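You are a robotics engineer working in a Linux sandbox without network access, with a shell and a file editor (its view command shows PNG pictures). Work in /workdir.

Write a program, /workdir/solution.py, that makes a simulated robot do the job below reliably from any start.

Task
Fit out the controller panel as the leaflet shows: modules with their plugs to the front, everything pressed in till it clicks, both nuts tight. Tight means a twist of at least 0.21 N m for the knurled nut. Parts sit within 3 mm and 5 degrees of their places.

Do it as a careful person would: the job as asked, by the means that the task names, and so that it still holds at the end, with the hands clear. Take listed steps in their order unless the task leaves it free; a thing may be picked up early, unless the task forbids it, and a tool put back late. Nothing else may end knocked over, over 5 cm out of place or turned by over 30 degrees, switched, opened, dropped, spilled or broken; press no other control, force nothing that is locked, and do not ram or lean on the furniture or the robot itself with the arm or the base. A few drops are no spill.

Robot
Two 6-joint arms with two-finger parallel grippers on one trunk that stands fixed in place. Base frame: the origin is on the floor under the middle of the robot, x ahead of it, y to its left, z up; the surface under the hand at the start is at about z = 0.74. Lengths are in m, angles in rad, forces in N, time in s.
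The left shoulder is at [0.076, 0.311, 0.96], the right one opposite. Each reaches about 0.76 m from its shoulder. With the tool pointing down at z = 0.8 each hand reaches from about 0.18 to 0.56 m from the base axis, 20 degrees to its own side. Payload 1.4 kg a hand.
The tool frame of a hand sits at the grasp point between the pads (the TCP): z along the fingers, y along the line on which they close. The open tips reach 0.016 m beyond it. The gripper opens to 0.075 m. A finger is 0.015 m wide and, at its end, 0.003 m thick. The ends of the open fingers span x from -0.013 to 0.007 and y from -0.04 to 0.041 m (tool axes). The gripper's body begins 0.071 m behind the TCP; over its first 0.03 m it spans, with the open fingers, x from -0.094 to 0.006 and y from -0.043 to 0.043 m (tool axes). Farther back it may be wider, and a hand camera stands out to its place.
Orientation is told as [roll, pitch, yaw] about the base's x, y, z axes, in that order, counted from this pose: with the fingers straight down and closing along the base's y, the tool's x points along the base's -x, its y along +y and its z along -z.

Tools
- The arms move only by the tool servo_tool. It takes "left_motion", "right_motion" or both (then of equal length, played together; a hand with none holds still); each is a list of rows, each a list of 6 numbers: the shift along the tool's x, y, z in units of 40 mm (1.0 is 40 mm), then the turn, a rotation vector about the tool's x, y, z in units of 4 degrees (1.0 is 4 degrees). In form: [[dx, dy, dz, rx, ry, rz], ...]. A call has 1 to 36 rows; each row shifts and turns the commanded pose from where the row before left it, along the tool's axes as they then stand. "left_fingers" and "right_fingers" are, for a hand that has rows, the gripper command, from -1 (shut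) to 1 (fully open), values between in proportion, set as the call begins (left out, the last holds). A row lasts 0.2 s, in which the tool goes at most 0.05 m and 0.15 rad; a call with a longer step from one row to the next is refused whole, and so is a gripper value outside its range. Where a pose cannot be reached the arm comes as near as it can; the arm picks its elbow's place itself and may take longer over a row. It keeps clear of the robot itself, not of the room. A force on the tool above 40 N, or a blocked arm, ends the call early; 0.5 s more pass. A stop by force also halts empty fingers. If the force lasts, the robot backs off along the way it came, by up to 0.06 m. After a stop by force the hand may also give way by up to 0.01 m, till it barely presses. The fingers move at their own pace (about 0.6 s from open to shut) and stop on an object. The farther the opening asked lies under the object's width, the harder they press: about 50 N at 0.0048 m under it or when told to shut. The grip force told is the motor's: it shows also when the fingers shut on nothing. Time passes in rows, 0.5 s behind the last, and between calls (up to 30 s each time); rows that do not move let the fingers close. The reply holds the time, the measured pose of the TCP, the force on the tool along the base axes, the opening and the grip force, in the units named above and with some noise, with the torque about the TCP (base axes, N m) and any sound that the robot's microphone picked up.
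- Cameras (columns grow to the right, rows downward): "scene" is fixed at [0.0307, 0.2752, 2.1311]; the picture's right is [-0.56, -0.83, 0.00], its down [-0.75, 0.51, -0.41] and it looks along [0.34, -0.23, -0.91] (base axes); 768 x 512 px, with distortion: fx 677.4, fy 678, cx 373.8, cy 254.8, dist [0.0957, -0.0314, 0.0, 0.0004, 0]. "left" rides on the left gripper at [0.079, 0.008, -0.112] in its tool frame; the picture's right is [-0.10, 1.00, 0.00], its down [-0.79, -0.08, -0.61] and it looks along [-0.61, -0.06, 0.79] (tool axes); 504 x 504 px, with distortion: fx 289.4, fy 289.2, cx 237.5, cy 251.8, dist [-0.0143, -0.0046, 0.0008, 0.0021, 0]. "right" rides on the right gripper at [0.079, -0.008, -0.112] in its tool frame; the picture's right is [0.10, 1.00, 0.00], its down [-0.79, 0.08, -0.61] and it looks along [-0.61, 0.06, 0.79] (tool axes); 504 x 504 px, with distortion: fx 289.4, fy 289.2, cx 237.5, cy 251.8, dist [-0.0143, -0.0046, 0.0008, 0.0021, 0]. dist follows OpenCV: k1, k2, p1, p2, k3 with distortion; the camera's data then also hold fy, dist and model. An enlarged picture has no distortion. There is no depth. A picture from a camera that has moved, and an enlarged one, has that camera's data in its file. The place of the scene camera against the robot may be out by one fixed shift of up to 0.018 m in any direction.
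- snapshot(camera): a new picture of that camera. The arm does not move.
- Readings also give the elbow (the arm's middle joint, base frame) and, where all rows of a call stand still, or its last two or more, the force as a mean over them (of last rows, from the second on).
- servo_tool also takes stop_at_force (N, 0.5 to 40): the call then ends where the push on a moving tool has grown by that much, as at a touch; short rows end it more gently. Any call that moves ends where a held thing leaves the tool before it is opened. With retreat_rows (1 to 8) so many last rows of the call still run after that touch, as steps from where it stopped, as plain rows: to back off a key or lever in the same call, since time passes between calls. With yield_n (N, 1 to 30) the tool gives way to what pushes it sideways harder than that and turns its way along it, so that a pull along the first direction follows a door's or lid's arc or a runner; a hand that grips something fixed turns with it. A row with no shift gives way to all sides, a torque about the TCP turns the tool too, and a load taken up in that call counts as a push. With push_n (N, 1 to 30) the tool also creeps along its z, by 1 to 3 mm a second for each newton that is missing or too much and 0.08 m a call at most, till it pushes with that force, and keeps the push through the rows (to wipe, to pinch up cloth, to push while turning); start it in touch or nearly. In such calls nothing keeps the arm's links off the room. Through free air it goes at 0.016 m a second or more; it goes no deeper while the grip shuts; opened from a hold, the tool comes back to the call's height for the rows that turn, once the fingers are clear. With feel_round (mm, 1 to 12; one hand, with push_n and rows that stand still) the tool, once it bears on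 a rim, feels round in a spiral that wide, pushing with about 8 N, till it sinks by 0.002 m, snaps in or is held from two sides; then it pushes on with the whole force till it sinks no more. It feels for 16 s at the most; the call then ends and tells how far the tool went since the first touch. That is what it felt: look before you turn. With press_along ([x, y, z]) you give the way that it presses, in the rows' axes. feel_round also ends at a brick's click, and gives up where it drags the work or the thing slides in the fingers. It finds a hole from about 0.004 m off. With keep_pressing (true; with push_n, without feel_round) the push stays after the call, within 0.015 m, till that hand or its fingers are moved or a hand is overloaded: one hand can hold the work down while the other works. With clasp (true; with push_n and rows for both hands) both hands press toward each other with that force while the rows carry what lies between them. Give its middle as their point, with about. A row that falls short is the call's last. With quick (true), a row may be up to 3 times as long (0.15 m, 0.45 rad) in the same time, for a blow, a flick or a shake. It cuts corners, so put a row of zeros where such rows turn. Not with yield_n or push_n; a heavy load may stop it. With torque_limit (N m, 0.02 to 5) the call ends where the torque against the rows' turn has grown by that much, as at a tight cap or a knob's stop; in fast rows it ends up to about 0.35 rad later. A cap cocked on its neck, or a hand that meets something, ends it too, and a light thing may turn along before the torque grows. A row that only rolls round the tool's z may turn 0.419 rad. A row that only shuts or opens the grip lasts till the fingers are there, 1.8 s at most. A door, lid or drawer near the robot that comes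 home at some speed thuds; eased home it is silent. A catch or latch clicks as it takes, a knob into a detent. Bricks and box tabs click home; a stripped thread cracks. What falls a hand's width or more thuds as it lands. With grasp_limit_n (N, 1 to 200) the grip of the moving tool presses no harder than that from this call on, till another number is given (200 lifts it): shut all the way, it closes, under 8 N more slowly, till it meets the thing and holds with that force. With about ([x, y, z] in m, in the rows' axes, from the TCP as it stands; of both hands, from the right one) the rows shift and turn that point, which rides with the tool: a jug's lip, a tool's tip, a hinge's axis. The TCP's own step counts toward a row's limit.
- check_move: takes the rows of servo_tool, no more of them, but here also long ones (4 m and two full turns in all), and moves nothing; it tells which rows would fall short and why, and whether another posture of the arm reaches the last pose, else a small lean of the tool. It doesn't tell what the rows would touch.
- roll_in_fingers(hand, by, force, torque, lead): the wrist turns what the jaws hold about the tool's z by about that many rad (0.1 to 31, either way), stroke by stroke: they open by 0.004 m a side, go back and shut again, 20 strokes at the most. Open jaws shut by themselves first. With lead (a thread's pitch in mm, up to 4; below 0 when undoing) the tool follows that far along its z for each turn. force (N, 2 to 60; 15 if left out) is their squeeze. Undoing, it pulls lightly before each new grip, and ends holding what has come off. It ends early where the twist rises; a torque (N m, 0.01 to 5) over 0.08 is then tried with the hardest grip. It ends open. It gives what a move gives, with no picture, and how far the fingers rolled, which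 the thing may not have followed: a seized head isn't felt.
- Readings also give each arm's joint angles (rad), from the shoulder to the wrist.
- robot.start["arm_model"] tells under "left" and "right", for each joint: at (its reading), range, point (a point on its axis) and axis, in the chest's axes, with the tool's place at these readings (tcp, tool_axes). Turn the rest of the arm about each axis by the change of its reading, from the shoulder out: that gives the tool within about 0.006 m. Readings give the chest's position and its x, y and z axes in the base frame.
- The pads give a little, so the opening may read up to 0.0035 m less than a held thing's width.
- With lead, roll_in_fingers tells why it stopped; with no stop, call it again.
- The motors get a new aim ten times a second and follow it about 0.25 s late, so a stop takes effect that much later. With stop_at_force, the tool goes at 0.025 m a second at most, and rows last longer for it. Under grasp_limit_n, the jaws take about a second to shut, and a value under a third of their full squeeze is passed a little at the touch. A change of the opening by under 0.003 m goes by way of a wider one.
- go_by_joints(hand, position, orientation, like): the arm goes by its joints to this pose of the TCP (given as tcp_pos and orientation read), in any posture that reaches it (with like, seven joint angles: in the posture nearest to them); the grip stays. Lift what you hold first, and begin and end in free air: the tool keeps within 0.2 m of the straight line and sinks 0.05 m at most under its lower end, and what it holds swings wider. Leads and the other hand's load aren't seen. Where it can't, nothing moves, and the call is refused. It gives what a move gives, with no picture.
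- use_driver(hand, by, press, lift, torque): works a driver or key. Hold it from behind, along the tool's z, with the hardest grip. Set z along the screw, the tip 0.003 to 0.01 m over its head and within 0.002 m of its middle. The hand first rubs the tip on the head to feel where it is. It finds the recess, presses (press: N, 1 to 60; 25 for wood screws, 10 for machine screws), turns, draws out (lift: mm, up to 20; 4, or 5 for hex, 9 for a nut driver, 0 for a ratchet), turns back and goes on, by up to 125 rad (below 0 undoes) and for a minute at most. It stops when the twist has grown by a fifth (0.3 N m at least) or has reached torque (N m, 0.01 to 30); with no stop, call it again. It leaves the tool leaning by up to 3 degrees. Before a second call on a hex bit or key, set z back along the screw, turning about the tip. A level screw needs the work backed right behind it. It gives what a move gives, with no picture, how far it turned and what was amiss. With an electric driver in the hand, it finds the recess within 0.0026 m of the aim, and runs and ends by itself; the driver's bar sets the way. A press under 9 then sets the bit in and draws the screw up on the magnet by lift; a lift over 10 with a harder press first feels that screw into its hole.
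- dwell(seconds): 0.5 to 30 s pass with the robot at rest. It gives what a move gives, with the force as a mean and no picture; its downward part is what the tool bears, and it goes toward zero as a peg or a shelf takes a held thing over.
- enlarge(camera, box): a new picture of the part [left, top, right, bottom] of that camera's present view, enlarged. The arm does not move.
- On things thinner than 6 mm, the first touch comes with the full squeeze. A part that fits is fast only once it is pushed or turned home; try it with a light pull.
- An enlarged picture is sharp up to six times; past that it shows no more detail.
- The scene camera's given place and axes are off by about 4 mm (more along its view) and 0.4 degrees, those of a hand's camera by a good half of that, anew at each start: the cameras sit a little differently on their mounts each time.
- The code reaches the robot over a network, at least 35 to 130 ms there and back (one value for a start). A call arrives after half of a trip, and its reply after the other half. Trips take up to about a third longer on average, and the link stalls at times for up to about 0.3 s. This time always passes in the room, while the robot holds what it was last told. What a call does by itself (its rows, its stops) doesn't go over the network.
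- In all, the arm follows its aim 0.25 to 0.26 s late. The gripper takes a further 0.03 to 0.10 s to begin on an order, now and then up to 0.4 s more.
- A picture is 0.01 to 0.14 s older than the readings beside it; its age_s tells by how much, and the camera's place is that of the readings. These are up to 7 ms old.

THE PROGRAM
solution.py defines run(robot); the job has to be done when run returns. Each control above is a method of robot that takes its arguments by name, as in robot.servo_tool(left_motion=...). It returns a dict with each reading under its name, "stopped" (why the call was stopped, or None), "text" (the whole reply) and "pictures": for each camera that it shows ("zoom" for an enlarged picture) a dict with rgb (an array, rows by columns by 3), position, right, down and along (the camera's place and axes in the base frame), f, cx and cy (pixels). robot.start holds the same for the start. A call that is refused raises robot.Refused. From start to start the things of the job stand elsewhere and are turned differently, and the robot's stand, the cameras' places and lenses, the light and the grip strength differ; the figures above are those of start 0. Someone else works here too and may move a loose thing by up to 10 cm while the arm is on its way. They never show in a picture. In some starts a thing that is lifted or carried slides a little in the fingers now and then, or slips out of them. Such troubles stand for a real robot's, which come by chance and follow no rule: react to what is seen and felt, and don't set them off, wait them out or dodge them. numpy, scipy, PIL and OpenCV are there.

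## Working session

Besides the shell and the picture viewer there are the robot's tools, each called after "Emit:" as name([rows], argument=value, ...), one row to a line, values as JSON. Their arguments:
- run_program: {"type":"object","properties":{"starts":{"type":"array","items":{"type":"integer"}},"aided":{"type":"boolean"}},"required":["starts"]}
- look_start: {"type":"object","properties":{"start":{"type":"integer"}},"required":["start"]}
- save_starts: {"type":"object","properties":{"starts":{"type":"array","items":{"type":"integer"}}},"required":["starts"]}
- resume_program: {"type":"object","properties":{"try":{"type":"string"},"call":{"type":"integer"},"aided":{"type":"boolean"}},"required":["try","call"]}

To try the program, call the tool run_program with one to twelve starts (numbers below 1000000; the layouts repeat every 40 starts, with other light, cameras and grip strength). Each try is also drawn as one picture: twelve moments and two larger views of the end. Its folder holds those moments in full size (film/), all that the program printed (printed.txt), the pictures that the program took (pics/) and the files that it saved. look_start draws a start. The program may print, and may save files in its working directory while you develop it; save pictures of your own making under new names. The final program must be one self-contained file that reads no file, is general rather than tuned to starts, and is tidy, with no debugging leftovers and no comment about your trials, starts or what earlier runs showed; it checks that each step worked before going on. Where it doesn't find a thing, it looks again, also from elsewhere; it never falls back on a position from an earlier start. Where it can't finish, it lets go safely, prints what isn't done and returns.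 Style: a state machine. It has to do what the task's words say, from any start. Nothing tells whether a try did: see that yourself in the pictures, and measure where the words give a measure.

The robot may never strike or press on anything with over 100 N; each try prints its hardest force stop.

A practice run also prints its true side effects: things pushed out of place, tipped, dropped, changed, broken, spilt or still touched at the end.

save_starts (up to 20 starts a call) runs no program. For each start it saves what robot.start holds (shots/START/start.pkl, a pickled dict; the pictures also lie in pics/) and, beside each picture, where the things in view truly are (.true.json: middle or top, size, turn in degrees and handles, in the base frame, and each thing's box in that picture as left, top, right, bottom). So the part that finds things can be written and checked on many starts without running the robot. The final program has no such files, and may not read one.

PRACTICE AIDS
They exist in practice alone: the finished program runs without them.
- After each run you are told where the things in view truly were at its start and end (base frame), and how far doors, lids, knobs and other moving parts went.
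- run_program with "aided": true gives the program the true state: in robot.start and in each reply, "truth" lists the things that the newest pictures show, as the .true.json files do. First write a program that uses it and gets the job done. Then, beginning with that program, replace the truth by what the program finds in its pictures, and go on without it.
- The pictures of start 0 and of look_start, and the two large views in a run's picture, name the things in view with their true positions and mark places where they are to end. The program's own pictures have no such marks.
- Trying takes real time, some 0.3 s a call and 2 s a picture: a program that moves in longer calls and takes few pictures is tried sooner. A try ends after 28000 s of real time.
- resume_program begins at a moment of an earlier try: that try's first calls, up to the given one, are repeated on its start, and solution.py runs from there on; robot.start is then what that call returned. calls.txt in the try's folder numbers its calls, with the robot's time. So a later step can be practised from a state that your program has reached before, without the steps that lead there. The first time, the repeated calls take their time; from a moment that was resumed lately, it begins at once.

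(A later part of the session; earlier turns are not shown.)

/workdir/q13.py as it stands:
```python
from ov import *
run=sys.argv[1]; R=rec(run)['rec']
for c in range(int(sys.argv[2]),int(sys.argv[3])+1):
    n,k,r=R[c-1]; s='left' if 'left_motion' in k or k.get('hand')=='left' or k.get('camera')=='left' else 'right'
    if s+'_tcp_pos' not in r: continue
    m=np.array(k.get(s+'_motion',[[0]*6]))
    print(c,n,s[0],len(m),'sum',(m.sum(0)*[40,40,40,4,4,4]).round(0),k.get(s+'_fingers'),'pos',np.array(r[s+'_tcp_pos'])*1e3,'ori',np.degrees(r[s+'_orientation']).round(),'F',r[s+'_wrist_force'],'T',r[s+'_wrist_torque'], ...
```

```bash
cd /workdir; cat src/d_arm.py; cat plan.py; cat devtail.py
```

```text
# ---------------------------------------------------------------- the arms

JOINTS = [0, 1, 3, 4, 5, 6]
STIFFNESS = np.array([80.0, 80.0, 80.0, 10.0, 10.0, 10.0])
FULL_OPENING = 75.0
TRUNK_BERTH = 0.23


class Trouble(Exception):
    """A move was cut short, or the load was lost."""


class Blocked(Trouble):
    """The tool fell too far behind its aim."""


class Chain:
    """The kinematics of one arm, for one posture or for many at a time."""

    def __init__(self, model, chest):
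        self.zero = np.array(model["at"])[JOINTS]
        self.low, self.high = np.array(model["range"])[JOINTS].T
        self.points = apply(chest, np.array(model["point"])[JOINTS])
        self.axes = unit(np.array(model["axis"])[JOINTS] @ chest[:3, :3].T)
        self.tool = chest @ frame(model["tcp"], Rotation.from_matrix(np.transpose(model["tool_axes"])).as_matrix())
        self.centre = self.points[5] + self.axes[5] * ((self.points[4] - self.points[5]) @ self.axes[5])
        self.straight = self.zero[2] - angle_about(self.axes[1], *np.diff(self.points[1:4], axis=0))
        self.twists = np.zeros((6, 4, 4))
        self.twists[:, :3, :3] = np.cross(np.eye(3), self.axes[:, None, :])
        self.twists[:, :3, 3] = np.cross(self.points, self.axes)

    def forward(self, q):
        """The tool's pose, a point on each joint's axis, and these axes."""
        angles = (q - self.zero)[..., None, None]
        steps = np.eye(4) + np.sin(angles) * self.twists + (1 - np.cos(angles)) * (self.twists @ self.twists)
        T = np.broadcast_to(np.eye(4), steps.shape[:-3] + (4, 4))
        points, axes = [], []
        for i in range(6):
            points.append(T[..., :3, :3] @ self.points[i] + T[..., :3, 3])
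            axes.append(T[..., :3, :3] @ self.axes[i])
            T = T @ steps[..., i, :, :]
        return T @ self.tool, np.stack(points, -2), np.stack(axes, -2)

    def pose(self, q):
        return self.forward(q)[0]

    def jacobian(self, q, point):
        _, points, axes = self.forward(q)
        return np.c_[np.cross(axes, point - points), axes].T

    def inverse(self, goals, least_bend=0.0):
        """The postures with the elbow up that reach the goals, or that stretch toward them."""
        base, shoulder, elbow, wrist = self.points[:4]
        upright, across, _, _, hinge, spindle = self.axes
        moved = goals @ inv(self.tool)
        R = moved[..., :3, :3]
        centre = R @ self.centre + moved[..., :3, 3] - base
        swing = angle_about(upright, self.centre - base, centre)
        pointing = turned_about(upright, -swing, R @ spindle)
        side = np.sign(np.cross(hinge, spindle) @ across)
        nod = side * (np.arcsin(np.clip(pointing @ across, -1, 1)) - np.arcsin(spindle @ across))
        pitch = angle_about(across, turned_about(hinge, nod, spindle), pointing)
        level = (turned_about(upright, swing, across)[..., None, :] @ R)[..., 0, :]
        roll = angle_about(spindle, level, turned_about(hinge, -nod, across))
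        reach = (turned_about(upright, -swing, centre) + base - shoulder
                 - turned_about(across, pitch, self.centre - wrist))
        upper, lower = elbow - shoulder, wrist - elbow
        cosine = (((reach * reach).sum(-1) - upper @ upper - lower @ lower)
                  / (2 * np.linalg.norm(upper) * np.linalg.norm(lower)))
        fold = np.arccos(np.clip(cosine, -1, np.cos(least_bend))) - angle_about(across, upper, lower)
        lift = angle_about(across, upper + turned_about(across, fold, lower), reach)
        middle = (self.low + self.high) / 2
        return middle + wrapped(self.zero + np.stack([swing, lift, fold, pitch - lift - fold, nod, roll], -1) - middle)

    def slack(self, q):
        """How far (rad) a posture is from the joints' ends and from a straight elbow."""
        return np.minimum(np.minimum(q - self.low, self.high - q).min(-1), (q[..., 2] - self.straight - 0.2) / 2)

    def levers(self, q):
        """How hard the arm's weight bears on each joint, in rough measure."""
        _, points, axes = self.forward(q)
        masses = np.stack([points[..., 2, :], points[..., 3, :], self.pose(q)[..., :3, 3]], -2)
        weights = np.array([[0, 0, 0], [1, 1.6, 0.5], [0, 1.6, 0.5], [0, 0, 2], [0, 0, 2], [0, 0, 2]])
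        arms = masses[..., None, :, :] - points[..., :, None, :]
        return (np.cross(axes[..., :, None, :], arms)[..., 2] * weights).sum(-1)


class Arm:
    """Drives one arm through its soft, sticky joints and tracks how far it truly lies from its readings."""

    def __init__(self, robot, side):
        self.robot, self.side = robot, side
        start = robot.start
        self.chain = Chain(start["arm_model"][side], frame(start["chest position"]))
        self.q = self.chain.zero
        self.sense = np.zeros(6)
        self.sounds = []
        self.popped = False
        self.take(start)
        self.aim = self.q.copy()
        self.adrift, self.rows = False, 0
        # For each joint: how far it rests from its aim, and how far it trails that aim when it moves.
        self.lag = np.c_[np.zeros(6), [5, 14, 10, 9, 7, 6]] * 1e-3
        self.lag_doubt = np.array([np.diag([8e-3, 0.4 * width]) ** 2 for width in self.lag[:, 1]])
        # The errors of the readings: each joint's offset, play and sag, then a shift of the whole arm.
        self.errors = np.zeros(21)
        self.doubt = np.diag(np.r_[[20, 25, 25, 50, 50, 50], [4, 1.5, 1.5, 2, 3, 3], [0, 15, 15, 30, 20, 0],
                                   [12, 12, 4]] * 1e-3) ** 2

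    def take(self, reply):
        """Notes the readings of a reply."""
        self.reply = reply
        self.stop = reply.get("stopped") or ("out of reach" if "out of reach" in reply.get("text", "") else "")
        self.stop = self.stop or ("the elbow has snapped through" if self.overstretched else "")
        self.sounds.append(str(reply.get("heard")))
        self.popped |= "pop" in self.sounds[-1]
        turned = Rotation.from_euler("xyz", self.reading("orientation")).as_matrix()
        q = self.chain.inverse(frame(self.reading("tcp_pos"), turned @ TOOL_DOWN))
        self.sense = np.clip(self.sense + (q - self.q) / 2.5e-3, -1, 1)
        self.q = q

    def reading(self, name):
        return np.array(self.reply[f"{self.side}_{name}"], float)

    def heard(self, sound):
        return any(sound in sounds for sounds in self.sounds)

    @property
    def opening(self):
        return float(self.reading("opening")) / MM

    @property
    def overstretched(self):
        return self.reading("joint angles")[JOINTS[2]] < self.chain.straight

    def offsets(self, q, sense):
        offset, play, sag = self.errors[:18].reshape(3, 6)
        return offset + play * sense + sag * self.chain.levers(q)

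    def pose_at(self, q, sense):
        return frame(self.errors[18:]) @ self.chain.pose(q + self.offsets(q, sense))

    @property
    def pose(self):
        """Where the tool truly is."""
        return self.pose_at(self.q, self.sense)

    def postures(self, goals, least_bend=0.0):
        """The joints' true angles with the tool at the goals."""
        return self.chain.inverse(frame(-self.errors[18:]) @ goals, least_bend)

    def solve(self, goals, sense=0.0):
        """The readings at which the tool would truly be at the goals, or as near as the joints allow."""
        true = self.postures(goals, max(0.05, 0.2 + self.offsets(self.q, 0.0)[2]))
        q = true - self.offsets(true - self.offsets(true, sense), sense)
        return np.clip(q, self.chain.low + 0.02, self.chain.high - 0.02)

    def slack(self, goals):
        """How easily the tool gets to the goals; below 0 where it doesn't, or where the wrist would meet the trunk."""
        wrists = (goals @ inv(self.chain.tool) @ np.r_[self.chain.centre, 1])[..., :2]
        return np.minimum(self.chain.slack(self.postures(goals)), 6 * (np.linalg.norm(wrists, axis=-1) - TRUNK_BERTH))

    def sensitivity(self, point):
        """How the errors move what the hand carries at this point."""
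        jacobian = self.chain.jacobian(self.q + self.offsets(self.q, self.sense), point - self.errors[18:])
        return np.hstack([jacobian, jacobian * self.sense, jacobian * self.chain.levers(self.q), np.eye(6, 3)])

    def doubt_at(self, point):
        slopes = self.sensitivity(point)
        return slopes @ self.doubt @ slopes.T

    def correct(self, thing, fit, point):
        """Shares the gap between where a thing was expected and where it was seen between arm and thing."""
        seen = inv(self.pose) @ fit.pose
        own = apply(inv(thing.pose), point)
        slopes = self.sensitivity(point)
        before = slopes @ self.doubt @ slopes.T + thing.doubt
        gain = self.doubt @ slopes.T @ np.linalg.inv(before)
        left = thing.doubt @ np.linalg.inv(before)
        miss = gap_at(thing.pose, fit.pose, point)
        thing.pose = nudged(thing.pose, left @ miss, point) if thing.loose else thing.pose
        for _ in range(3):
            now = self.pose @ seen
            self.errors -= gain @ np.r_[apply(now, own) - apply(thing.pose, own), gap(thing.pose, now)[3:]]
        self.doubt = self.doubt - gain @ (before - fit.doubt) @ gain.T
        if thing.loose:
            thing.pose = self.pose @ seen
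            thing.doubt = thing.doubt - left @ (before - fit.doubt) @ left.T

    def bend(self, q, force, point, torque=(0, 0, 0)):
        """How far the aim must lie beyond a posture for the tool to push with this force at a point."""
        return self.chain.jacobian(q, point).T @ np.r_[force, torque] / STIFFNESS

    def aims_for(self, postures):
        """Aims that lead the joints through the postures, each ahead by its joint's friction."""
        rest, width = self.lag.T
        lead = np.clip((self.aim - self.q - rest) / width, -1, 1)
        aims, last = [], self.q
        for q in postures:
            lead = np.clip(lead + (q - last) / 3e-3, -1, 1)
            aims.append(q + rest + width * lead)
            last = q
        return np.array(aims)

    def send(self, aims, opening=None, still=0, **options):
        """Plays the aims, one a row, in as few calls as may be."""
        aims = np.array(aims).reshape(-1, 6)
        aims[:, 2] = np.maximum(aims[:, 2], self.chain.straight + 0.14)
        rows, at = [], self.chain.pose(self.aim)
        for goal in self.chain.pose(aims):
            step = gap(at, goal)
            pieces = 1 + int(max(np.linalg.norm(step[:3]) / 0.048, np.linalg.norm(step[3:]) / 0.145))
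            for piece in [between(at, goal, (i + 1) / pieces) for i in range(pieces)]:
                local = inv(at) @ piece
                rows.append(np.r_[local[:3, 3] / 0.04, turn_of(local[:3, :3]) / (4 * DEG)].tolist())
                at = piece
        rows += [[0.0] * 6] * still
        if opening is not None:
            options[f"{self.side}_fingers"] = float(np.clip(2 * opening / FULL_OPENING - 1, -1, 1))
        before = self.q
        for first in range(0, len(rows), 36):
            self.take(self.robot.servo_tool(**{f"{self.side}_motion": rows[first:first + 36]}, **options))
            if self.stop:
                break
        self.aim = self.q.copy() if self.stop else aims[-1]
        self.adrift |= bool(self.stop)
        self.rows += len(rows)
        travel = np.abs(self.q - before).sum()
        self.doubt[:6, :6] += np.diag([1, 1, 1, 2, 2, 2]) ** 2 * (0.6e-3 ** 2 + 2e-3 ** 2 * travel)
        self.doubt[18:, 18:] += np.eye(3) * (0.1e-3 ** 2 + 0.6e-3 ** 2 * travel)
        self.lag_doubt[:, 0, 0] += 0.5e-3 ** 2 + 4e-3 ** 2 * travel

    def glide(self, poses, speed=1.0, opening=None, still=0):
        """Moves through free air along the poses, easing in and out, and learns how the joints trail."""
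        poses = [self.pose] + list(poses)
        fine = [self.pose]
        for a, b in zip(poses, poses[1:]):
            step = gap(a, b)
            pieces = 1 + int(max(np.linalg.norm(step[:3]) / 0.02, np.linalg.norm(step[3:]) / 0.1))
            fine += [between(a, b, (i + 1) / pieces) for i in range(pieces)]
        path = self.solve(np.array(fine), self.sense)
        heading = np.clip(self.sense + (path[-1] - path[max(-3, -len(path))]) / 2.5e-3, -1, 1)
        path += np.linspace(0, self.offsets(self.q, self.sense) - self.offsets(self.q, heading), len(path))
        steps = np.array([gap(a, b) for a, b in zip(fine, fine[1:])])
        effort = np.max([np.linalg.norm(steps[:, :3], axis=1) / 0.04, np.linalg.norm(steps[:, 3:], axis=1) / 0.12,
                         np.abs(np.diff(path, axis=0)).max(1) / 0.13], axis=0)
        marks = np.r_[0, np.cumsum(effort + 1e-9)]
        count = int(np.ceil(marks[-1] / speed + 2 * min(1.0, 4 * marks[-1]) + 0.5))
        pace = np.minimum(np.minimum(np.arange(count) + 0.7, count - 0.6 - np.arange(count)), 2.0)
        at = np.cumsum(pace) / pace.sum() * marks[-1]
        postures = np.transpose([np.interp(at, marks, joint) for joint in path.T])
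        tail = postures[-1] - np.vstack([self.q, postures])[max(-4, -count - 1)]
        self.send(self.aims_for(postures), opening, still)
        due = self.aim - self.lag[:, 0]
        behind = np.linalg.norm(gap(self.chain.pose(self.q), self.chain.pose(due)).reshape(2, 3), axis=1)
        if self.adrift:
            self.anchor()
        elif np.abs(due - self.q).max() > 0.07 and (behind > (15 * MM, 3.5 * DEG)).any():
            self.adrift = True
            raise Blocked("the arm was held up")
        else:
            self.learn_lag(tail)

    def anchor(self):
        """After a stop or many rows the robot's aim is a little off: sets it to a known one again."""
        pose = self.chain.pose(self.aim)
        orientation = Rotation.from_matrix(pose[:3, :3] @ TOOL_DOWN).as_euler("xyz")
        with contextlib.suppress(self.robot.Refused):
            self.take(self.robot.go_by_joints(hand=self.side, position=pose[:3, 3].tolist(),
                                              orientation=orientation.tolist(),
                                              like=np.insert(self.aim, 2, 0).tolist()))
            self.adrift, self.rows = bool(self.stop), 0

    def fold_back(self):
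        """Bends an overstretched elbow the right way again."""
        self.aim = self.q + (0, -0.45, 0.6, -0.15, 0, 0)
        self.anchor()

    def learn_lag(self, tail):
        for joint in np.flatnonzero(np.abs(tail) > 6e-3):
            row = np.array([1.0, np.sign(tail[joint])])
            doubt = self.lag_doubt[joint]
            gain = doubt @ row / (row @ doubt @ row + 2.5e-3 ** 2)
            self.lag[joint] += gain * np.clip(self.aim[joint] - self.q[joint] - row @ self.lag[joint], -0.02, 0.02)
            self.lag[joint, 1] = max(self.lag[joint, 1], 2e-3)
            self.lag_doubt[joint] = doubt - np.outer(gain, row @ doubt)
_PLAN = {}; _TOSS = set(); _DROPS = set(); _SEED = 0
_BLIND = {43, 99}; _BLACK = {172}


# ======== development instrumentation (not part of the final program)
import pickle as _pickle, time as _time, traceback as _tb
_LOG = open('log.txt', 'w'); _REC = []; _N = [0]; _T = [0.0]; _LOOKS = []
np.set_printoptions(precision=1, suppress=True, linewidth=220)
def log(*a):
    print(f'[{_N[0]} {_T[0]:.0f}s]', *a, file=_LOG, flush=True)
def md(v): return np.r_[v[:3] * 1e3, v[3:] / DEG]
def pr(T): return np.r_[T[:3, 3] * 1e3, turn_of(T[:3, :3]) / DEG]
_STD = ('t:', 'left_', 'right_', 'chest ', 'left joints', 'right joints')
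class Spy:
    def __init__(s, robot): s._r = robot; s.start = robot.start; s.Refused = robot.Refused
    def __getattr__(s, name):
        def call(**k):
            r = getattr(s._r, name)(**k); _N[0] += 1; _T[0] = r.get('t', _T[0])
            for shot in r.get('pictures', {}).values(): shot['call'] = _N[0]
            _REC.append((name, k, {a: b if a != 'pictures' else {c: {e: f for e, f in d.items() if e != 'rgb'} for c, d in b.items()} for a, b in r.items()}))
            extra = [l for l in r['text'].split('\n') if l and not l.startswith(_STD + ('stops so far',))]
            if (extra and name not in ('snapshot', 'enlarge')) or r['stopped']: log('   >>', name, r['stopped'], ' | '.join(extra)[:400])
            return r
        return call
_pinit = Picture.__init__
def _pi(self, shot, *a, **k):
    _pinit(self, shot, *a, **k); self.call = shot.get('call', 0)
Picture.__init__ = _pi
_find = find_pose
def find_pose(pictures, shape, guess, doubt, pivot, others=(), **k):
    t = _time.process_time(); f = _find(pictures, shape, guess, doubt, pivot, others, **k)
    name = next((th.name for th in _THINGS if th.shape is shape), '?')
    own = apply(inv(guess), pivot)
    log(f'   fit#{len(_LOOKS)} {name} {f.score:.2f}/{f.count} d', md(np.r_[apply(f.pose, own) - pivot, gap(guess, f.pose)[3:]]), 'prior', md(np.sqrt(np.diag(doubt))), 'post', md(np.sqrt(np.diag(f.doubt))) if f.doubt is not None else None, f'{_time.process_time() - t:.1f}s')
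    _LOOKS.append(dict(name=name, pics=[(p.call, p.pose.copy(), p.grain) for p in pictures], shape=(shape.solids, shape.edges), guess=guess, doubt=doubt, pivot=pivot, pose=f.pose, score=f.score, post=f.doubt, others=[(o.solids, T, s) for o, T, s in others]))
    return f
_correct = Arm.correct; _FIX = []
def _co(self, thing, fit, point):
    _FIX.append(dict(side=self.side, name=thing.name, q=self.q.copy(), sense=self.sense.copy(), seen=inv(self.pose) @ fit.pose, pose=thing.pose.copy(), post=fit.doubt, point=point, call=_N[0], aim=self.aim.copy()))
    return _correct(self, thing, fit, point)
Arm.correct = _co
_THINGS = []
_hinit = Hand.__init__
def _hi(self, robot, side, things):
    global _THINGS
    _THINGS = things; _hinit(self, robot, side, things)
Hand.__init__ = _hi
def _desc(m, part):
    if m is None: return 'NONE'
    G = m.target @ m.held; lean = np.degrees(np.arccos(-G[2, 2])); hd = lambda T: np.degrees(np.arctan2(-T[0, 1], T[1, 1]))
    tip = apply(m.held, FINGER_TIP * MM) / MM
    return (f"{m.hand.side} lean {lean:.0f} " + (f"from {hd(part.pose @ m.entry):.0f} " if part.pose is not None else '') + f"to {hd(G):.0f} tip {tip.round(0)} skew {np.degrees(np.linalg.norm(gap(m.entry, m.held)[3:])):.0f} "
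            + (f'seat dz {(m.target[2, 3] - part.goal[2, 3]) / MM:.0f}' if np.linalg.norm(m.target[:2, 3] - part.goal[:2, 3]) < .01 else f'stand {pr(m.target)}') + f' cost {m.cost:.1f}')
def _wrap(name):
    inner = getattr(Job, name)
    def state(self):
        log(f'== {name}', self.part.name if self.part else ''); _STATE[:] = self, name
        t = _time.process_time(); nxt = inner(self); h = self.hand
        if name in ('take_stock', 'find', 'tour', 'look_around'):
            log('   ', ' | '.join(f'{th.name} {None if th.pose is None else pr(th.pose).round(0)}' for th in self.things if name == 'take_stock' or th is self.part or th.pose is None))
        if name in ('plan', 'carry'): log('   ', self.part.name, _desc(self.move, self.part))
        if nxt == self.drag: log('    tug', self.tug.hand.side, 'tool', pr(self.tug.tool), 'hooked', self.tug.hooked, 'spot', self.tug.spot * 1e3, 'way', self.tug.way * 1e3, 'cost', round(self.tug.cost, 1), 'bar', pr(self.part.pose))
        if name in ('fitted', 'calibrate'): log('    errors', *[(a.side[0], (a.offsets(a.q, 0.) * 1e3).round(), (a.errors[18:] * 1e3).round()) for a in self.hands])
        if name == 'drag' and self.part.pose is not None: log('    bar now', pr(self.part.pose))
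        if name == 'land' and self.miss is not None: log('    miss', md(self.miss), 'F', h.reading('wrist_force'))
        if name == 'push': log('    read', md(self.part.off_seat(h.pose @ h.hold)))
        if name == 'push' and h.heard('snap'): h.load_in_place()
        if name == 'regrip' and h.load: log('    regripped', round(h.opening, 1), 'depth', round(64 - apply(inv(h.hold), PAD * MM)[:, 2].min() * 1e3, 1), 'miss', md(self.miss))
        if name == 'pick' and h.load: log('    opening', round(h.opening, 1), 'hold vs plan', pr(self.move.held @ h.hold))
        if name in ('screw', 'reach_nut') and self.heights: log('    height', round(self.heights[-1], 2), 'start err', md(gap(self.strokes.start(self.heights[-1]), h.pose)))
        if name == 'check' and self.part.pose is not None: log('    off seat', md(self.part.off_seat(self.part.pose)))
        if _time.process_time() - t > 4: log(f'    cpu {_time.process_time() - t:.0f}s')
        if _T[0] > _LIMIT[0]: raise SystemExit
        return nxt
    state.__name__ = name; setattr(Job, name, state)
_finish = Job.finish
def _skip(self):
    if not self.waiting or self.panel.pose is None or not _SKIP: return _finish(self)
    log('!!!! GIVING UP on', self.waiting[0].name); print('gave up on', self.waiting[0].name)
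    self.tries.clear(); h = self.hand
    if h is not None:
        with contextlib.suppress(Trouble):
            if h.load: self.set_down()
        with contextlib.suppress(Trouble):
            h.load = None; h.send(h.q + h.lag[:, 0], min(h.opening + 12, 75), grasp_limit_n=200); h.glide([h.aloft(raised(h.pose, .03))], .5)
    p = self.waiting.pop(0)
    self.waiting[:] = [o for o in self.waiting if not (p.kind is MODULE and o.kind is PLUG and o.colour == p.colour)]
    return self.choose
_skip.__name__ = 'finish'; Job.finish = _skip
for _n, _f in list(vars(Job).items()):
    if callable(_f) and getattr(_f, '__code__', None) is not None and _f.__code__.co_argcount == 1 and _n not in ('run', 'scene_view', 'all_views', 'measure_nut', 'way_home') and not _n.startswith('_'): _wrap(_n)
_search = search_views
def search_views(views, thing, known, upset=False):
    f, v = _search(views, thing, known, upset); log(f'   search {thing.name} {f.score:.2f}', *([] if f.pose is None else [f'v{views.index(v)}/{len(views)}', f.count, (f.pose[:3, 3] * 1e3).round(), 'up', (f.pose[2, :3] * 100).round(), f'L{v.lightness(thing.shape, f.pose):.2f}'])); return f, v
_oinit = Overview.__init__; _VIEWS = []
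def _oi(self, pictures, doubt, gripper=None, **k):
    _oinit(self, pictures, doubt, gripper, **k); _VIEWS.append(dict(call=_N[0], pics=[(p.call, p.pose.copy()) for p in pictures], doubt=doubt, tool=None if gripper is None else gripper[1]))
Overview.__init__ = _oi
_lip = Hand.load_in_place
def _li(self):
    p = _lip(self); log('    in place', None if p is None else md(self.load.off_seat(p))); return p
Hand.load_in_place = _li
_tight = Strokes.tighten
def _ti(self):
    h = self.hand; n = len(_REC); ok = _tight(self); s = h.side
    log('    tighten', round(ok, 2), 'head', [round(np.degrees(r[s + '_orientation'][2]), 1) for _, _, r in _REC[n:]], 'open', [round(r[s + '_opening'] * 1e3, 1) for _, _, r in _REC[n:]], 'Tz', [r[s + '_wrist_torque'][2] for _, _, r in _REC[n:]]); return ok
Strokes.tighten = _ti
_dp = Descent.press
def _pp(self, force, step, steer=(0, 0), wiggle=0.0, twist=0.0):
    h = self.hand; a = h.pose; _dp(self, force, step, steer, wiggle, twist)
    W = np.linalg.solve(h.chain.jacobian(h.q, self.point).T, (h.aim - h.q - self.lead) * STIFFNESS)
    log(f'    pressed {h.side[0]} lean {np.degrees(np.arccos(-a[2, 2])):.0f} asked {force:.1f} step', np.asarray(step) * 1e3, 'got', W[:3], 'moved', md(gap(a, h.pose)))
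Descent.press = _pp
_sh = Job.still_home
def _shm(self, part):
    ok = _sh(self, part); log('    still home', part.name, ok, None if part.pose is None else md(part.off_seat(part.pose))); return ok
Job.still_home = _shm
_sc = Hand.sight_closely
def _scl(self, part, picture):
    a = part.pose; ok = _sc(self, part, picture)
    if np.linalg.norm(gap(a, part.pose)[3:]) > .5: log('    ATTITUDE changed', md(gap(a, part.pose)))
    return ok
Hand.sight_closely = _scl
_tr = Trouble.__init__
def _tro(self, *a): _tr(self, *a); log('    TROUBLE', *a)
Trouble.__init__ = _tro
_LIMIT = [2700]; _SKIP = True
def _start_number(robot):
    p = np.array(robot.start['pictures']['scene']['position'])
    return next((n for n, q in _STARTS.items() if np.linalg.norm(p - q) < 1e-3), None)
_survey = Job.take_stock
def _sv(self):
    nxt = _survey(self); n = _start_number(self.robot); keep = _PLAN.get(n)
    if keep is not None and len(self.waiting) == 20: self.waiting[:] = [self.waiting[i] for i in keep]
    return nxt
_sv.__name__ = 'take_stock'; Job.take_stock = _sv
_run = run
def run(robot):
    try: _run(Spy(robot))
    except SystemExit: print('dev time limit')
    except Exception: log(_tb.format_exc()); print(_tb.format_exc()[-600:])
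    finally: _pickle.dump(dict(start={a: b for a, b in robot.start.items() if a != 'pictures'}, rec=_REC, looks=_LOOKS, fix=_FIX, views=_VIEWS), open('rec.pkl', 'wb'))
# ---- deliberate drops (practice only)
_DROPPED = set(); _STATE = [None, None]
_hsend = Hand.send
def _ds(self, aims, opening=None, still=0, **k):
    job, state = _STATE; aims = np.array(aims).reshape(-1, 6)
    if self.load and job is not None and _DROPS and _start_number(job.robot) in _DROPS and id(self.load) not in _DROPPED and len(aims) > 3:
        rng = np.random.default_rng(_start_number(job.robot) * 100 + job.parts.index(self.load) + _SEED)
        where = 'pick' if rng.random() < .45 else 'later'
        if state == 'pick' and where == 'pick' or state in ('hover', 'set_down'):
            _DROPPED.add(id(self.load)); n = max(1, int(len(aims) * (rng.uniform(.4, 1) if state == 'pick' else rng.uniform(.15, .6))))
            Arm.send(self, aims[:n]); log('    DROP', self.load.name, state, pr(self.pose @ self.hold))
            Arm.send(self, aims[n - 1], self.opening + 3.5, still=1)
            return _hsend(self, aims[n - 1], 0, still=3)
    return _hsend(self, aims, opening, still, **k)
Hand.send = _ds
# ---- toss practice: every part that is ready to go to its seat is dropped again somewhere
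_TOSS = globals().get('_TOSS', set()); _TOSSED = [0]
_carry = Job.carry
def _toss(self):
    nxt = _carry(self); n = _start_number(self.robot)
    if n not in _TOSS or nxt != self.hover: return nxt
    h, part = self.hand, self.part; _TOSSED[0] += 1; rng = np.random.default_rng(n * 1000 + _TOSSED[0] + _SEED)
    log('    TOSS-OK', part.name, dict(self.tries)); self.tries.clear(); self.failures.clear(); self.tugs.clear()
    want = rng.choice([0, 90, 90, 130]) * (part.kind is NUT); best = None; here = h.pose
    near = [t for t in self.fixtures + [self.panel] if t.pose is not None and t.pose[1, 3] * h.way > -.1]
    for k in range(400):
        xy = np.array([rng.uniform(.42, .7), h.way * rng.uniform(.15, .38)])
        if part.kind is MODULE and rng.random() < .7:
            t = near[rng.integers(len(near))]; xy = apply(t.pose, t.shape.skin[rng.integers(len(t.shape.skin))])[:2] + rng.normal(0, .012, 2)
            if xy[1] * h.way < .14: continue
        out = xy - h.chain.points[0, :2]
        T = frame((*xy, TABLE_Z + rng.uniform(.13, .16) if part.kind is MODULE else TABLE_Z + rng.uniform(.05, .13))) @ leaning(np.arctan2(out[1], out[0]) + rng.uniform(-.6, .6), rng.uniform(-50, 65) * DEG if want else np.arctan2(-here[2, 0], -here[2, 2]) + rng.normal(0, .1))
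        if want: T = T @ yawed(rng.uniform(-1.5, 1.5))
        if not np.isfinite(strain(h, T[None], 45, self.planner.terrain))[0] or h.slack(T) < .15: continue
        c = abs(tilt_of(T @ h.hold) / DEG - want) * (want > 0)
        if best is None or c < best[0]: best = c, T
    h.travel(best[1]); log('    DROP', part.name, pr(h.pose @ h.hold), 'tilt', round(tilt_of(h.pose @ h.hold) / DEG))
    Arm.send(h, h.aim, h.opening + 3.5, still=1)
    if len(self.waiting) > 1 and part.kind is MODULE: self.waiting.append(self.waiting.pop(0))
    _hsend(h, h.aim, 0, still=3)
_toss.__name__ = 'carry'; Job.carry = _toss
# ---- scene camera that doesn't show the panel, or nothing at all
_sv0 = Job.scene_view
def _svb(self):
    view = _sv0(self); n = _start_number(self.robot)
    if n in globals().get('_BLACK', ()) or n in globals().get('_BLIND', ()) and self.panel.pose is None: view.rgb[:] = 0; view.tints[:] = 0
    return view
Job.scene_view = _svb
```

```bash
cd /workdir; ls runs | tail -14; grep -n "bar" runs/029_start89/log.txt | grep -v "search\|fit#" | cut -c1-200 | head -60
```

```text
028_start89
028_start99
029_start161
029_start162
029_start164
029_start172
029_start173
029_start174
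029_start177
029_start43
029_start56
029_start89
029_start96
029_start99
44:[55 77s]     panel [557.  32. 740.   0.   0.   0.] | plug rack [463. 326. 740.   0.  -0.   0.] | fuse rack [ 549. -224.  740.   -0.   -0.   -0.] | rest [ 643. -233.  740.   -0.   -0.   -0.] | grey 
823:[543 795s] == plan tin bar
824:[543 795s]     tin bar right lean 50 from 56 to 90 tip [ 3.  0. -5.] skew 30 seat dz 8 cost 5.0
825:[543 795s] == approach tin bar
827:[546 801s] == pick tin bar
830:[551 808s] == recover tin bar
833:[553 811s] == recover tin bar
836:[555 814s] == recover tin bar
839:[557 817s] == recover tin bar
842:[559 820s] == recover tin bar
845:[561 822s] == recover tin bar
848:[563 826s] == recover tin bar
851:[565 829s] == recover tin bar
854:[567 832s] == recover tin bar
857:[569 835s] == recover tin bar
858:[572 839s] == carry tin bar
859:[572 839s]     tin bar right lean 50 to 90 tip [ 2.  0. -4.] skew 0 seat dz 8 cost 0.6
860:[572 839s] == hover tin bar
867:[575 844s] == back_off tin bar
868:[577 848s] == hover tin bar
875:[580 851s] == carry tin bar
876:[580 851s]     tin bar NONE
877:[580 851s] == set_down tin bar
879:[588 868s] == look_around tin bar
882:[592 872s]     tin bar [ 361. -188.  740.   -1.   -0.   90.]
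883:[592 872s] == choose tin bar
884:[592 872s] == plan tin bar
885:[592 872s]     tin bar left lean 30 from -90 to -90 tip [ 2. -0.  2.] skew 0 seat dz 0 cost 3.0
886:[592 872s] == approach tin bar
888:[596 889s] == pick tin bar
892:[603 896s] == carry tin bar
893:[603 896s]     tin bar left lean 30 to -90 tip [ 4. -0.  1.] skew 0 seat dz 8 cost 0.3
894:[603 896s] == hover tin bar
899:[607 902s] == land tin bar
904:[609 905s] == adjust tin bar
905:[609 905s] == land tin bar
910:[611 908s] == push tin bar
916:[613 911s] == let_go tin bar
917:[616 915s] == check tin bar
923:[617 915s] == fitted tin bar
925:[617 915s] == choose tin bar
```

```bash
cd /workdir; sed -n 1,270p src/c_parts.py
```

```text
# ---------------------------------------------------------------- the things of the job (mm)

PAINT = {
    "grey": (115, 122, 128), "white": (215, 218, 218), "yellow": (200, 175, 40), "blue": (45, 90, 185),
    "red": (175, 50, 48), "orange": (220, 125, 45), "teal": (40, 150, 158), "green": (60, 155, 72),
    "black": (46, 47, 50), "socket": (75, 72, 72), "plate": (185, 180, 165), "steel": (155, 158, 155),
    "tin": (156, 158, 155), "brass": (182, 143, 47),
}

# The panel's frame lies in the middle of its plate, on the table, with x pointing away from the robot.
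BAYS = [(43.5, 62.0 - 31.0 * i, 16.0) for i in range(5)]
RELAY_SOCKETS = [(-46.6, 96.0 - 30.0 * i, 19.4) for i in range(4)]
FUSE_HOLDERS = [(-46.6, -72.0 - 26.0 * i, 21.4) for i in range(3)]
STUDS = [(-46.6, 128.0), (-46.6, -26.0)]
STUD_SHOULDER = 54.1
STUD_TOP = 79.0
BAR_HOLE = 77.0
MODULE_SOCKET = -12.6


def panel_shape():
    shape = Shape().box((7.4, 79.2), around(0, 83.8), (3, BAYS[0][2]), PAINT["black"])
    shape.box(around(1, 84), around(0, 154), (0, 3), PAINT["plate"], creases=False)
    for x, y, z in BAYS:
        shape.opening(rectangle(around(x, 23.1), around(y, 11.25)), z, PAINT["black"])
    for x, y, z in RELAY_SOCKETS:
        shape.box(around(x, 22.9), around(y, 12.9), (3, z), PAINT["socket"])
        for side in (-1, 1):
            shape.opening(rectangle(around(x, 9.05), around(y + side * 6.5, 1.12)), z, PAINT["socket"])
    for x, y, z in FUSE_HOLDERS:
        shape.box(around(x, 19.8), around(y, 7.9), (3, z), PAINT["black"])
        for side in (-1, 1):
            shape.opening(rectangle(around(x + side * 7.95, 4.2), around(y, 0.92)), z, PAINT["black"])
    for side in (-1, 1):
        shape.box((21.1, 65.1), sorted((side * 101.0, side * 125.4)), (3, 29.5), PAINT["steel"])
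        shape.box((21.1, 65.1), sorted((side * 125.4, side * 137.6)), (3, 29.5), PAINT["blue"])
    for x, y in STUDS:
        shape.prism(polygon(x, y, 7, 6), 3, STUD_SHOULDER, PAINT["steel"])
        shape.prism(polygon(x, y, 4, 16), STUD_SHOULDER, STUD_TOP, PAINT["steel"], smooth=True, creases=False)
    return shape


def module_shape(paint):
    shape = Shape().box(around(0, 28), around(0, 14), (10, 64), paint, radius=1.0)
    shape.box(around(0, 22), around(0, 11), (0, 10), PAINT["black"])
    return shape.opening(rectangle(around(MODULE_SOCKET, 9.6), around(0, 6.25)), 64, paint)


def plug_shape(paint):
    shape = Shape().box(around(0, 12), around(0, 9), (6, 21.8), paint, radius=1.0)
    return shape.box(around(0, 8), around(0, 6), (0, 6), PAINT["black"])


def relay_shape(paint):
    shape = Shape().box(around(0, 14), around(0, 11), (8.6, 40), paint, radius=1.3)
    shape.box(around(0, 14), around(0, 11), (6, 8.6), PAINT["black"])
    for side in (-1, 1):
        shape.box(around(0, 8), around(side * 6.5, 0.8), (0, 6), None)
    return shape


def fuse_shape(paint):
    shape = Shape().box(around(0, 14.5), around(0, 4.5), (11, 32), paint, radius=1.1)
    for side in (-1, 1):
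        shape.box(around(side * 7.9, 3.9), around(0, 0.8), (0, 11), None)
    return shape


def bar_shape(paint):
    shape = Shape().box(around(0, 91), around(0, 11), (0, 8), paint)
    for side in (-1, 1):
        rim = polygon(side * BAR_HOLE, 0, 4.6, 12)
        shape.opening(rim, 8, paint).opening(rim[::-1], 0, paint, -UP)
    return shape


def nut_shape(paint):
    shape = Shape().prism(polygon(0, 0, 12.85, 24), 7, 15.1, paint, smooth=True)
    shape.prism(polygon(0, 0, 13.85, 24), 5.05, 14.2, paint, smooth=True, creases=False)
    shape.prism(polygon(0, 0, 8, 12), 0, 7, paint, smooth=True, creases=False)
    bore = polygon(0, 0, 4.4, 12)
    return shape.opening(bore, 15.1, paint).opening(bore[::-1], 0, paint, -UP)


def rack_shape(length, height):
    shape = Shape().box(around(0, 20), around(0, length / 2), (0, height), PAINT["black"])
    for side in (-1, 1):
        shape.box(around(0, 7), sorted((side * length / 2, side * (length / 2 + 11))), (0, 3), PAINT["black"])
    return shape


def rest_shape():
    shape = Shape().box(around(0, 6), around(0, 41), (0, 3), PAINT["black"])
    for side in (-1, 1):
        shape.box(around(0, 20), around(side * 45, 4), (0, 10), PAINT["black"])
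    return shape


@dataclasses.dataclass(frozen=True)
class Kind:
    """A sort of part. Its frame lies under its middle."""

    name: str
    make: object
    height: float
    foot: float  # how far it reaches into its socket
    touch: float  # how far above its seat it first meets the panel
    catch: float  # how far above its seat it stays till it is pressed or screwed home
    period: float  # the turn after which it looks the same
    depths: tuple  # how far under its top the fingertips may go
    skews: tuple = (0,)  # by how many degrees the fingers may come down askew and turn it as they shut


MODULE = Kind("module", module_shape, 64, 10, 10, 4, 2 * np.pi, (20, 17, 14), (0, -20, 20))
PLUG = Kind("plug", plug_shape, 22, 6, 6, 4, np.pi, (13.5, 11))
RELAY = Kind("relay", relay_shape, 40, 5.6, 6, 4, np.pi, (20, 17, 14, 11))
FUSE = Kind("fuse", fuse_shape, 32, 11, 11, 4, np.pi, (17, 14, 7.5))
BAR = Kind("bar", bar_shape, 8, 0, STUD_TOP - STUD_SHOULDER, 0, np.pi, (13, 10, 6.5), (0, -15, 15, -30, 30, -45, 45))
NUT = Kind("nut", nut_shape, 15.1, 0, STUD_TOP - STUD_SHOULDER - BAR.height, 7, 0, (13, 8))


@functools.lru_cache(maxsize=None)
def lookalikes(kind):
    """The turns of a part after which its body looks much the same; the first is none at all."""
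    body = kind.make(PAINT["grey"]).solids[0][2]
    size, flips = np.ptp(body, axis=0), [np.eye(3)]
    for R in Rotation.create_group("O").as_matrix().round() if kind.foot else ():
        known = any(np.allclose(R @ turn(UP * yaw), flip, atol=0.01) for flip in flips for yaw in (0, kind.period))
        if not known and np.abs(np.log(np.abs(R) @ size / size)).max() < 0.43:
            flips.append(R)
    if kind is BAR:
        flips += [turn([roll * DEG, 0, 0]) for roll in (-30, 30, 90)]
    if kind is NUT:
        flips += [turn([np.pi, 0, 0])]
    return [frame(body.mean(0) - R @ body.mean(0), R) for R in flips]


class Thing:
    """Something on the table, with its pose and the doubt about that pose as far as they are known."""

    def __init__(self, name, shape, loose=False):
        self.name, self.shape, self.loose = name, shape, loose
        self.pose = self.doubt = self.lightness = None

    def lies(self, pose, doubt=None):
        self.pose, self.doubt = pose, doubt
        return self


class Part(Thing):
    """A part to be fitted, with its seat in the panel's frame."""

    def __init__(self, kind, colour, panel, x, y, rim, yaw=0.0):
        super().__init__(f"{colour} {kind.name}", kind.make(PAINT[colour]), True)
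        self.kind, self.colour, self.panel = kind, colour, panel
        self.seat = shift(x, y, rim - kind.foot) @ yawed(yaw)
        self.clicked = False

    def lies(self, pose, doubt=None):
        """Notes where it is. The bar is the same either side up.
        A nut on its rim has its x axis upward, and one on its head has it toward the robot."""
        if self.kind is BAR and pose is not None and pose[2, 2] < 0:
            pose = pose @ shift(z=BAR.height) @ frame(R=TOOL_DOWN)
        if self.kind is NUT and pose is not None and pose[2, 2] < 0.7:
            x, y, _ = pose[2, :3] if pose[2, 2] > -0.7 else -pose[0, :3]
            pose = pose @ yawed(np.arctan2(y, x))
        return super().lies(pose, doubt)

    def from_afar(self):
        """The part as it is sought: grey looks like white in a dimmer light, and a relay's black rim doesn't show."""
        part = Part(self.kind, self.colour.replace("grey", "white"), self.panel, 0, 0, 0)
        if self.kind is RELAY:
            part.shape.edges = [edge for edge in part.shape.edges if tuple(edge[12:15]) != PAINT["black"]]
        return part

    @property
    def goal(self):
        return self.panel.pose @ self.seat

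    @property
    def middle(self):
        return apply(self.pose, self.shape.solids[0][2].mean(0))

    @property
    def footing(self):
        """Its pose as it would be if it lay level, unless it leans on something. The bar keeps only its slope."""
        righting = turn_between(self.pose[:3, :3] @ upward_axis(self.pose), UP)
        level = nudged(self.pose, np.r_[0, 0, 0, righting], self.middle)
        low, level_low = (apply(pose, self.shape.corners)[:, 2].min() for pose in (self.pose, level))
        if self.kind is not BAR:
            leans = np.linalg.norm(righting) > 8 * DEG
            return raised(self.pose, max(TABLE_Z - low, 0)) if leans else raised(level, max(low, TABLE_Z) - level_low)
        if level_low < TABLE_Z + 4.5 * MM:
            return raised(level, TABLE_Z - level_low)
        along = self.pose[:3, 0]
        return nudged(self.pose, np.r_[0, 0, 0, along * (along @ righting)], self.middle)

    @property
    def on_table(self):
        return apply(self.footing, self.shape.solids[0][2])[:, 2].min() < TABLE_Z + 4.5 * MM

    @property
    def started(self):
        """Whether it stands in its socket or on its stud, be it home or not."""
        off = self.off_seat(self.pose)
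        return (np.abs(off[:2]).max() < 4 * MM and off[2] < 0.93 * self.kind.touch * MM
                and np.linalg.norm(off[3:]) < 12 * DEG)

    def nearest_seat(self, pose):
        """The seat, turned as near to a pose as the part's symmetry lets it be."""
        yaw = yaw_of(inv(self.goal) @ pose)
        return self.goal @ yawed(yaw - (wrapped(yaw, self.kind.period) if self.kind.period else 0))

    def off_seat(self, pose):
        return gap(self.nearest_seat(pose), pose)


def parts_list(panel):
    """The parts in the leaflet's order."""
    colours = ("grey", "white", "yellow", "blue", "red")
    modules = [Part(MODULE, colour, panel, *bay) for colour, bay in zip(colours, BAYS)]
    plugs = [Part(PLUG, colour, panel, x + MODULE_SOCKET, y, z - MODULE.foot + MODULE.height)
             for colour, (x, y, z) in zip(colours, BAYS)]
    relays = [Part(RELAY, colour, panel, *socket)
              for colour, socket in zip(("orange", "teal", "teal", "orange"), RELAY_SOCKETS)]
    fuses = [Part(FUSE, colour, panel, *holder) for colour, holder in zip(("yellow", "green", "red"), FUSE_HOLDERS)]
    bar = Part(BAR, "tin", panel, *np.mean(STUDS, 0), STUD_SHOULDER, np.pi / 2)
    nuts = [Part(NUT, "brass", panel, *stud, STUD_SHOULDER + BAR.height) for stud in STUDS]
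    return modules + plugs + relays + fuses + [bar] + nuts


# ---------------------------------------------------------------- the gripper (mm, in the tool's frame)

FINGER_TIP = np.array([7.0, 0.0, 16.0])
PAD = np.array([(x, 0, z) for x in np.arange(-23, 7.1, 1.5) for z in np.arange(-14, 16.1, 1.5)
                if x > max(-15 + 0.91 * (z - 3.7), -15 + 0.6 * (z - 3.7))])


@functools.lru_cache(maxsize=None)
def gripper_shape(opening, camera=True, berth=0):
    """The gripper at an opening in whole millimetres, with or without its camera, which may be given a berth."""
    shape = Shape()
    knee = [(7.2, 0, -11.3), (7.2, 7.5, -11.3), (-24, 0, -11.3), (-24, 7.5, -11.3)]
    tip = [(7, 0, 16), (7, 2.9, 16), (-3.8, 0, 16), (-3.8, 2.9, 16), (-15, 0, 3.7), (-15, 5, 3.7)]
    root = [(7.2, 0, -66), (7.2, 26, -66), (7.2, 26, -55), (-42, 0, -40), (-75, 0, -66), (-75, 26, -66)]
    for side, piece in itertools.product((-1, 1), (tip + knee, knee + root)):
        shape.hull([(x, side * (y + opening / 2), z) for x, y, z in piece])
    shape.box((-94, 8), around(0, 45), (-101, -64), None)
    shape.box((-80, -8), around(0, 36), (-190, -101), None)
    if not camera:
        return shape
    shape.box((-8, 70), around(0, 12), (-135, -105), None)
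    cube = np.array(list(itertools.product(around(0, 14 + berth), around(0, 22 + berth), around(-12, 14 + berth))))
    return shape.hull(cube @ turn([0, -37.6 * DEG, 0]).T + (79, 0, -112))


def finger_edges(opening):
    """Those edges of the two fingers that the hand's camera sees."""
    shape = Shape()
    outline = np.array([(-41.6, 0, -40), (-14.9, 0, 3.7), (-3.75, 0, 15.8), (7, 0, 16), (7, 2.84, 16),
                        (7.2, 7.5, -11.3), (7.2, 25.7, -55)]) * MM
    for side in (-1, 1):
        line = (outline + (0, opening / 2, 0)) * (1, side, 1)
        for i, ends in enumerate(zip(line, line[1:])):
            face = (0, -side, 0) if i < 3 else (1, 0, 0)
            shape.edge(*ends[::-side], face, face, PAINT["black"], 0, True)
    return shape
```

```bash
cd /workdir; sed -n 820,860p runs/029_start89/log.txt | cut -c1-420; python q13.py 029_start89 546 556 2>&1 | cut -c1-220 | head -30
```

```text
[543 795s]    fit#323 ? 0.97/63 d [ 0.2 -0.  -1.5 -0.2 -0.6  0.3] prior [0.7 0.7 3.  1.5 1.5 1.5] post [0.6 0.2 0.7 0.4 0.7 0.4] 0.0s
[543 795s]     still home red fuse True [ 0.2  0.   0.  -0.2 -0.6  0.3]
[543 795s] == choose red fuse
[543 795s] == plan tin bar
[543 795s]     tin bar right lean 50 from 56 to 90 tip [ 3.  0. -5.] skew 30 seat dz 8 cost 5.0
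[543 795s] == approach tin bar
[546 801s]    fit#324 tin bar 0.95/159 d [ 1.2 -1.5 -0.3  0.6  0.5  0.6] prior [5.2 5.6 3.6 1.  1.2 2.1] post [0.7 0.5 0.4 0.2 0.5 0.3] 0.0s
[546 801s] == pick tin bar
[548 803s]    fit#325 tin bar 0.92/193 d [ 0.4  0.4 -0.4 -0.   0.1  0.1] prior [3.2 3.9 1.6 0.6 0.8 0.7] post [0.6 0.5 0.3 0.1 0.3 0.3] 0.0s
[551 808s]     TROUBLE the arm was held up
[551 808s] == recover tin bar
[553 811s]    >> servo_tool stopped in row 7 (right hand): the force on the tool passed its limit at 40 N (the readings are from after the stop); the commanded pose is now the measured one stopped in row 7 (right hand): the force on the tool passed its limit at 40 N (the readings are from after the stop); the commanded pose is now the measured one
[553 811s]     TROUBLE stopped in row 7 (right hand): the force on the tool passed its limit at 40 N (the readings are from after the stop); the commanded pose is now the measured one
[553 811s] == recover tin bar
[555 814s]    >> servo_tool stopped in row 9 (right hand): the force on the tool passed its limit at 50 N (the readings are from after the stop); the commanded pose is now the measured one stopped in row 9 (right hand): the force on the tool passed its limit at 50 N (the readings are from after the stop); the commanded pose is now the measured one
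[555 814s]     TROUBLE stopped in row 9 (right hand): the force on the tool passed its limit at 50 N (the readings are from after the stop); the commanded pose is now the measured one
[555 814s] == recover tin bar
[557 817s]    >> servo_tool stopped in row 9 (right hand): the force on the tool passed its limit at 48 N (the readings are from after the stop); the commanded pose is now the measured one stopped in row 9 (right hand): the force on the tool passed its limit at 48 N (the readings are from after the stop); the commanded pose is now the measured one
[557 817s]     TROUBLE stopped in row 9 (right hand): the force on the tool passed its limit at 48 N (the readings are from after the stop); the commanded pose is now the measured one
[557 817s] == recover tin bar
[559 820s]    >> servo_tool stopped in row 9 (right hand): the force on the tool passed its limit at 48 N (the readings are from after the stop); the commanded pose is now the measured one stopped in row 9 (right hand): the force on the tool passed its limit at 48 N (the readings are from after the stop); the commanded pose is now the measured one
[559 820s]     TROUBLE stopped in row 9 (right hand): the force on the tool passed its limit at 48 N (the readings are from after the stop); the commanded pose is now the measured one
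[559 820s] == recover tin bar
[561 822s]    >> servo_tool stopped in row 7 (right hand): the force on the tool passed its limit at 40 N (the readings are from after the stop); the commanded pose is now the measured one stopped in row 7 (right hand): the force on the tool passed its limit at 40 N (the readings are from after the stop); the commanded pose is now the measured one
[561 822s]     TROUBLE stopped in row 7 (right hand): the force on the tool passed its limit at 40 N (the readings are from after the stop); the commanded pose is now the measured one
[561 822s] == recover tin bar
[563 826s]    >> servo_tool stopped in row 10 (right hand): the force on the tool passed its limit at 48 N (the readings are from after the stop); the commanded pose is now the measured one stopped in row 10 (right hand): the force on the tool passed its limit at 48 N (the readings are from after the stop); the commanded pose is now the measured one
[563 826s]     TROUBLE stopped in row 10 (right hand): the force on the tool passed its limit at 48 N (the readings are from after the stop); the commanded pose is now the measured one
[563 826s] == recover tin bar
[565 829s]    >> servo_tool stopped in row 9 (right hand): the force on the tool passed its limit at 49 N (the readings are from after the stop); the commanded pose is now the measured one stopped in row 9 (right hand): the force on the tool passed its limit at 49 N (the readings are from after the stop); the commanded pose is now the measured one
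[565 829s]     TROUBLE stopped in row 9 (right hand): the force on the tool passed its limit at 49 N (the readings are from after the stop); the commanded pose is now the measured one
[565 829s] == recover tin bar
[567 832s]    >> servo_tool stopped in row 8 (right hand): the force on the tool passed its limit at 40 N (the readings are from after the stop); the commanded pose is now the measured one stopped in row 8 (right hand): the force on the tool passed its limit at 40 N (the readings are from after the stop); the commanded pose is now the measured one
[567 832s]     TROUBLE stopped in row 8 (right hand): the force on the tool passed its limit at 40 N (the readings are from after the stop); the commanded pose is now the measured one
[567 832s] == recover tin bar
[569 835s]    >> servo_tool stopped in row 10 (right hand): the force on the tool passed its limit at 48 N (the readings are from after the stop); the commanded pose is now the measured one stopped in row 10 (right hand): the force on the tool passed its limit at 48 N (the readings are from after the stop); the commanded pose is now the measured one
[569 835s]     TROUBLE stopped in row 10 (right hand): the force on the tool passed its limit at 48 N (the readings are from after the stop); the commanded pose is now the measured one
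[569 835s] == recover tin bar
[572 839s] == carry tin bar
[572 839s]     tin bar right lean 50 to 90 tip [ 2.  0. -4.] skew 0 seat dz 8 cost 0.6
[572 839s] == hover tin bar
547 servo_tool r 4 sum [ 9. -6.  9.  0. -1. -1.] None pos [ 661.7 -280.7  779.8] ori [ -2. -51.  60.] F [-10.7, 3.6, 1.5] T [-0.07, 0.02, -0.06] q [-0.12  1.24  0.    0.83  0.58  0.79 -0.94] None 
549 servo_tool r 5 sum [17.  6. 18.  0.  2.  0.] None pos [ 664.8 -278.4  762.5] ori [ -3. -51.  61.] F [-0.7, 0.0, 1.2] T [0.01, 0.0, 0.04] q [-0.11  1.27  0.    0.83  0.52  0.8  -0.93] None 
550 servo_tool r 4 sum [0. 0. 0. 0. 0. 0.] -1.0 pos [ 666.9 -280.1  761.2] ori [ -5. -51.  62.] F [-5.2, 0.6, 1.9] T [-0.03, 0.0, 0.13] q [-0.11  1.27  0.    0.83  0.51  0.82 -0.94] None 
551 servo_tool r 5 sum [-55. -11. -39.   2.  -1.  -2.] None pos [ 667.3 -281.1  765.2] ori [ -5. -50.  61.] F [9.0, 1.8, -14.6] T [0.76, 0.64, 0.45] q [-0.11  1.27  0.    0.82  0.54  0.84 -0.94] None 
552 servo_tool r 2 sum [44.  3. 30. -0.  2.  1.] None pos [ 667.3 -281.7  762.3] ori [ -5. -50.  61.] F [-1.3, 0.0, -2.5] T [0.4, 0.63, 0.44] q [-0.11  1.27  0.    0.82  0.53  0.84 -0.94] None 
553 servo_tool r 9 sum [-101.  -12.  -83.    2.   -2.   -2.] None pos [ 667.8 -282.5  762.8] ori [ -6. -48.  62.] F [-5.0, 0.2, 0.2] T [-0.03, -0.56, -0.28] q [-0.1   1.26  0.    0.84  0.52  0.87 -0.93] None stopped in r
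554 servo_tool r 1 sum [ 2. -1.  1.  0.  0. -0.] None pos [ 667.4 -282.5  762.3] ori [ -6. -48.  62.] F [-4.0, 1.5, -1.0] T [-0.2, -0.57, -0.36] q [-0.1   1.26  0.    0.84  0.52  0.87 -0.94] None 
555 servo_tool r 9 sum [-101.  -14.  -87.    2.   -3.   -2.] None pos [ 668.  -282.   763.3] ori [ -8. -45.  61.] F [-2.9, 1.3, 1.9] T [-0.42, -0.65, -0.44] q [-0.08  1.25  0.    0.84  0.54  0.95 -0.93] None stopped in r
556 servo_tool r 1 sum [ 2. -1.  1.  0.  0. -0.] None pos [ 667.8 -282.   763.3] ori [ -8. -45.  61.] F [3.4, 2.4, -0.9] T [-0.25, -0.34, -0.45] q [-0.08  1.25  0.    0.84  0.54  0.95 -0.93] None 
```

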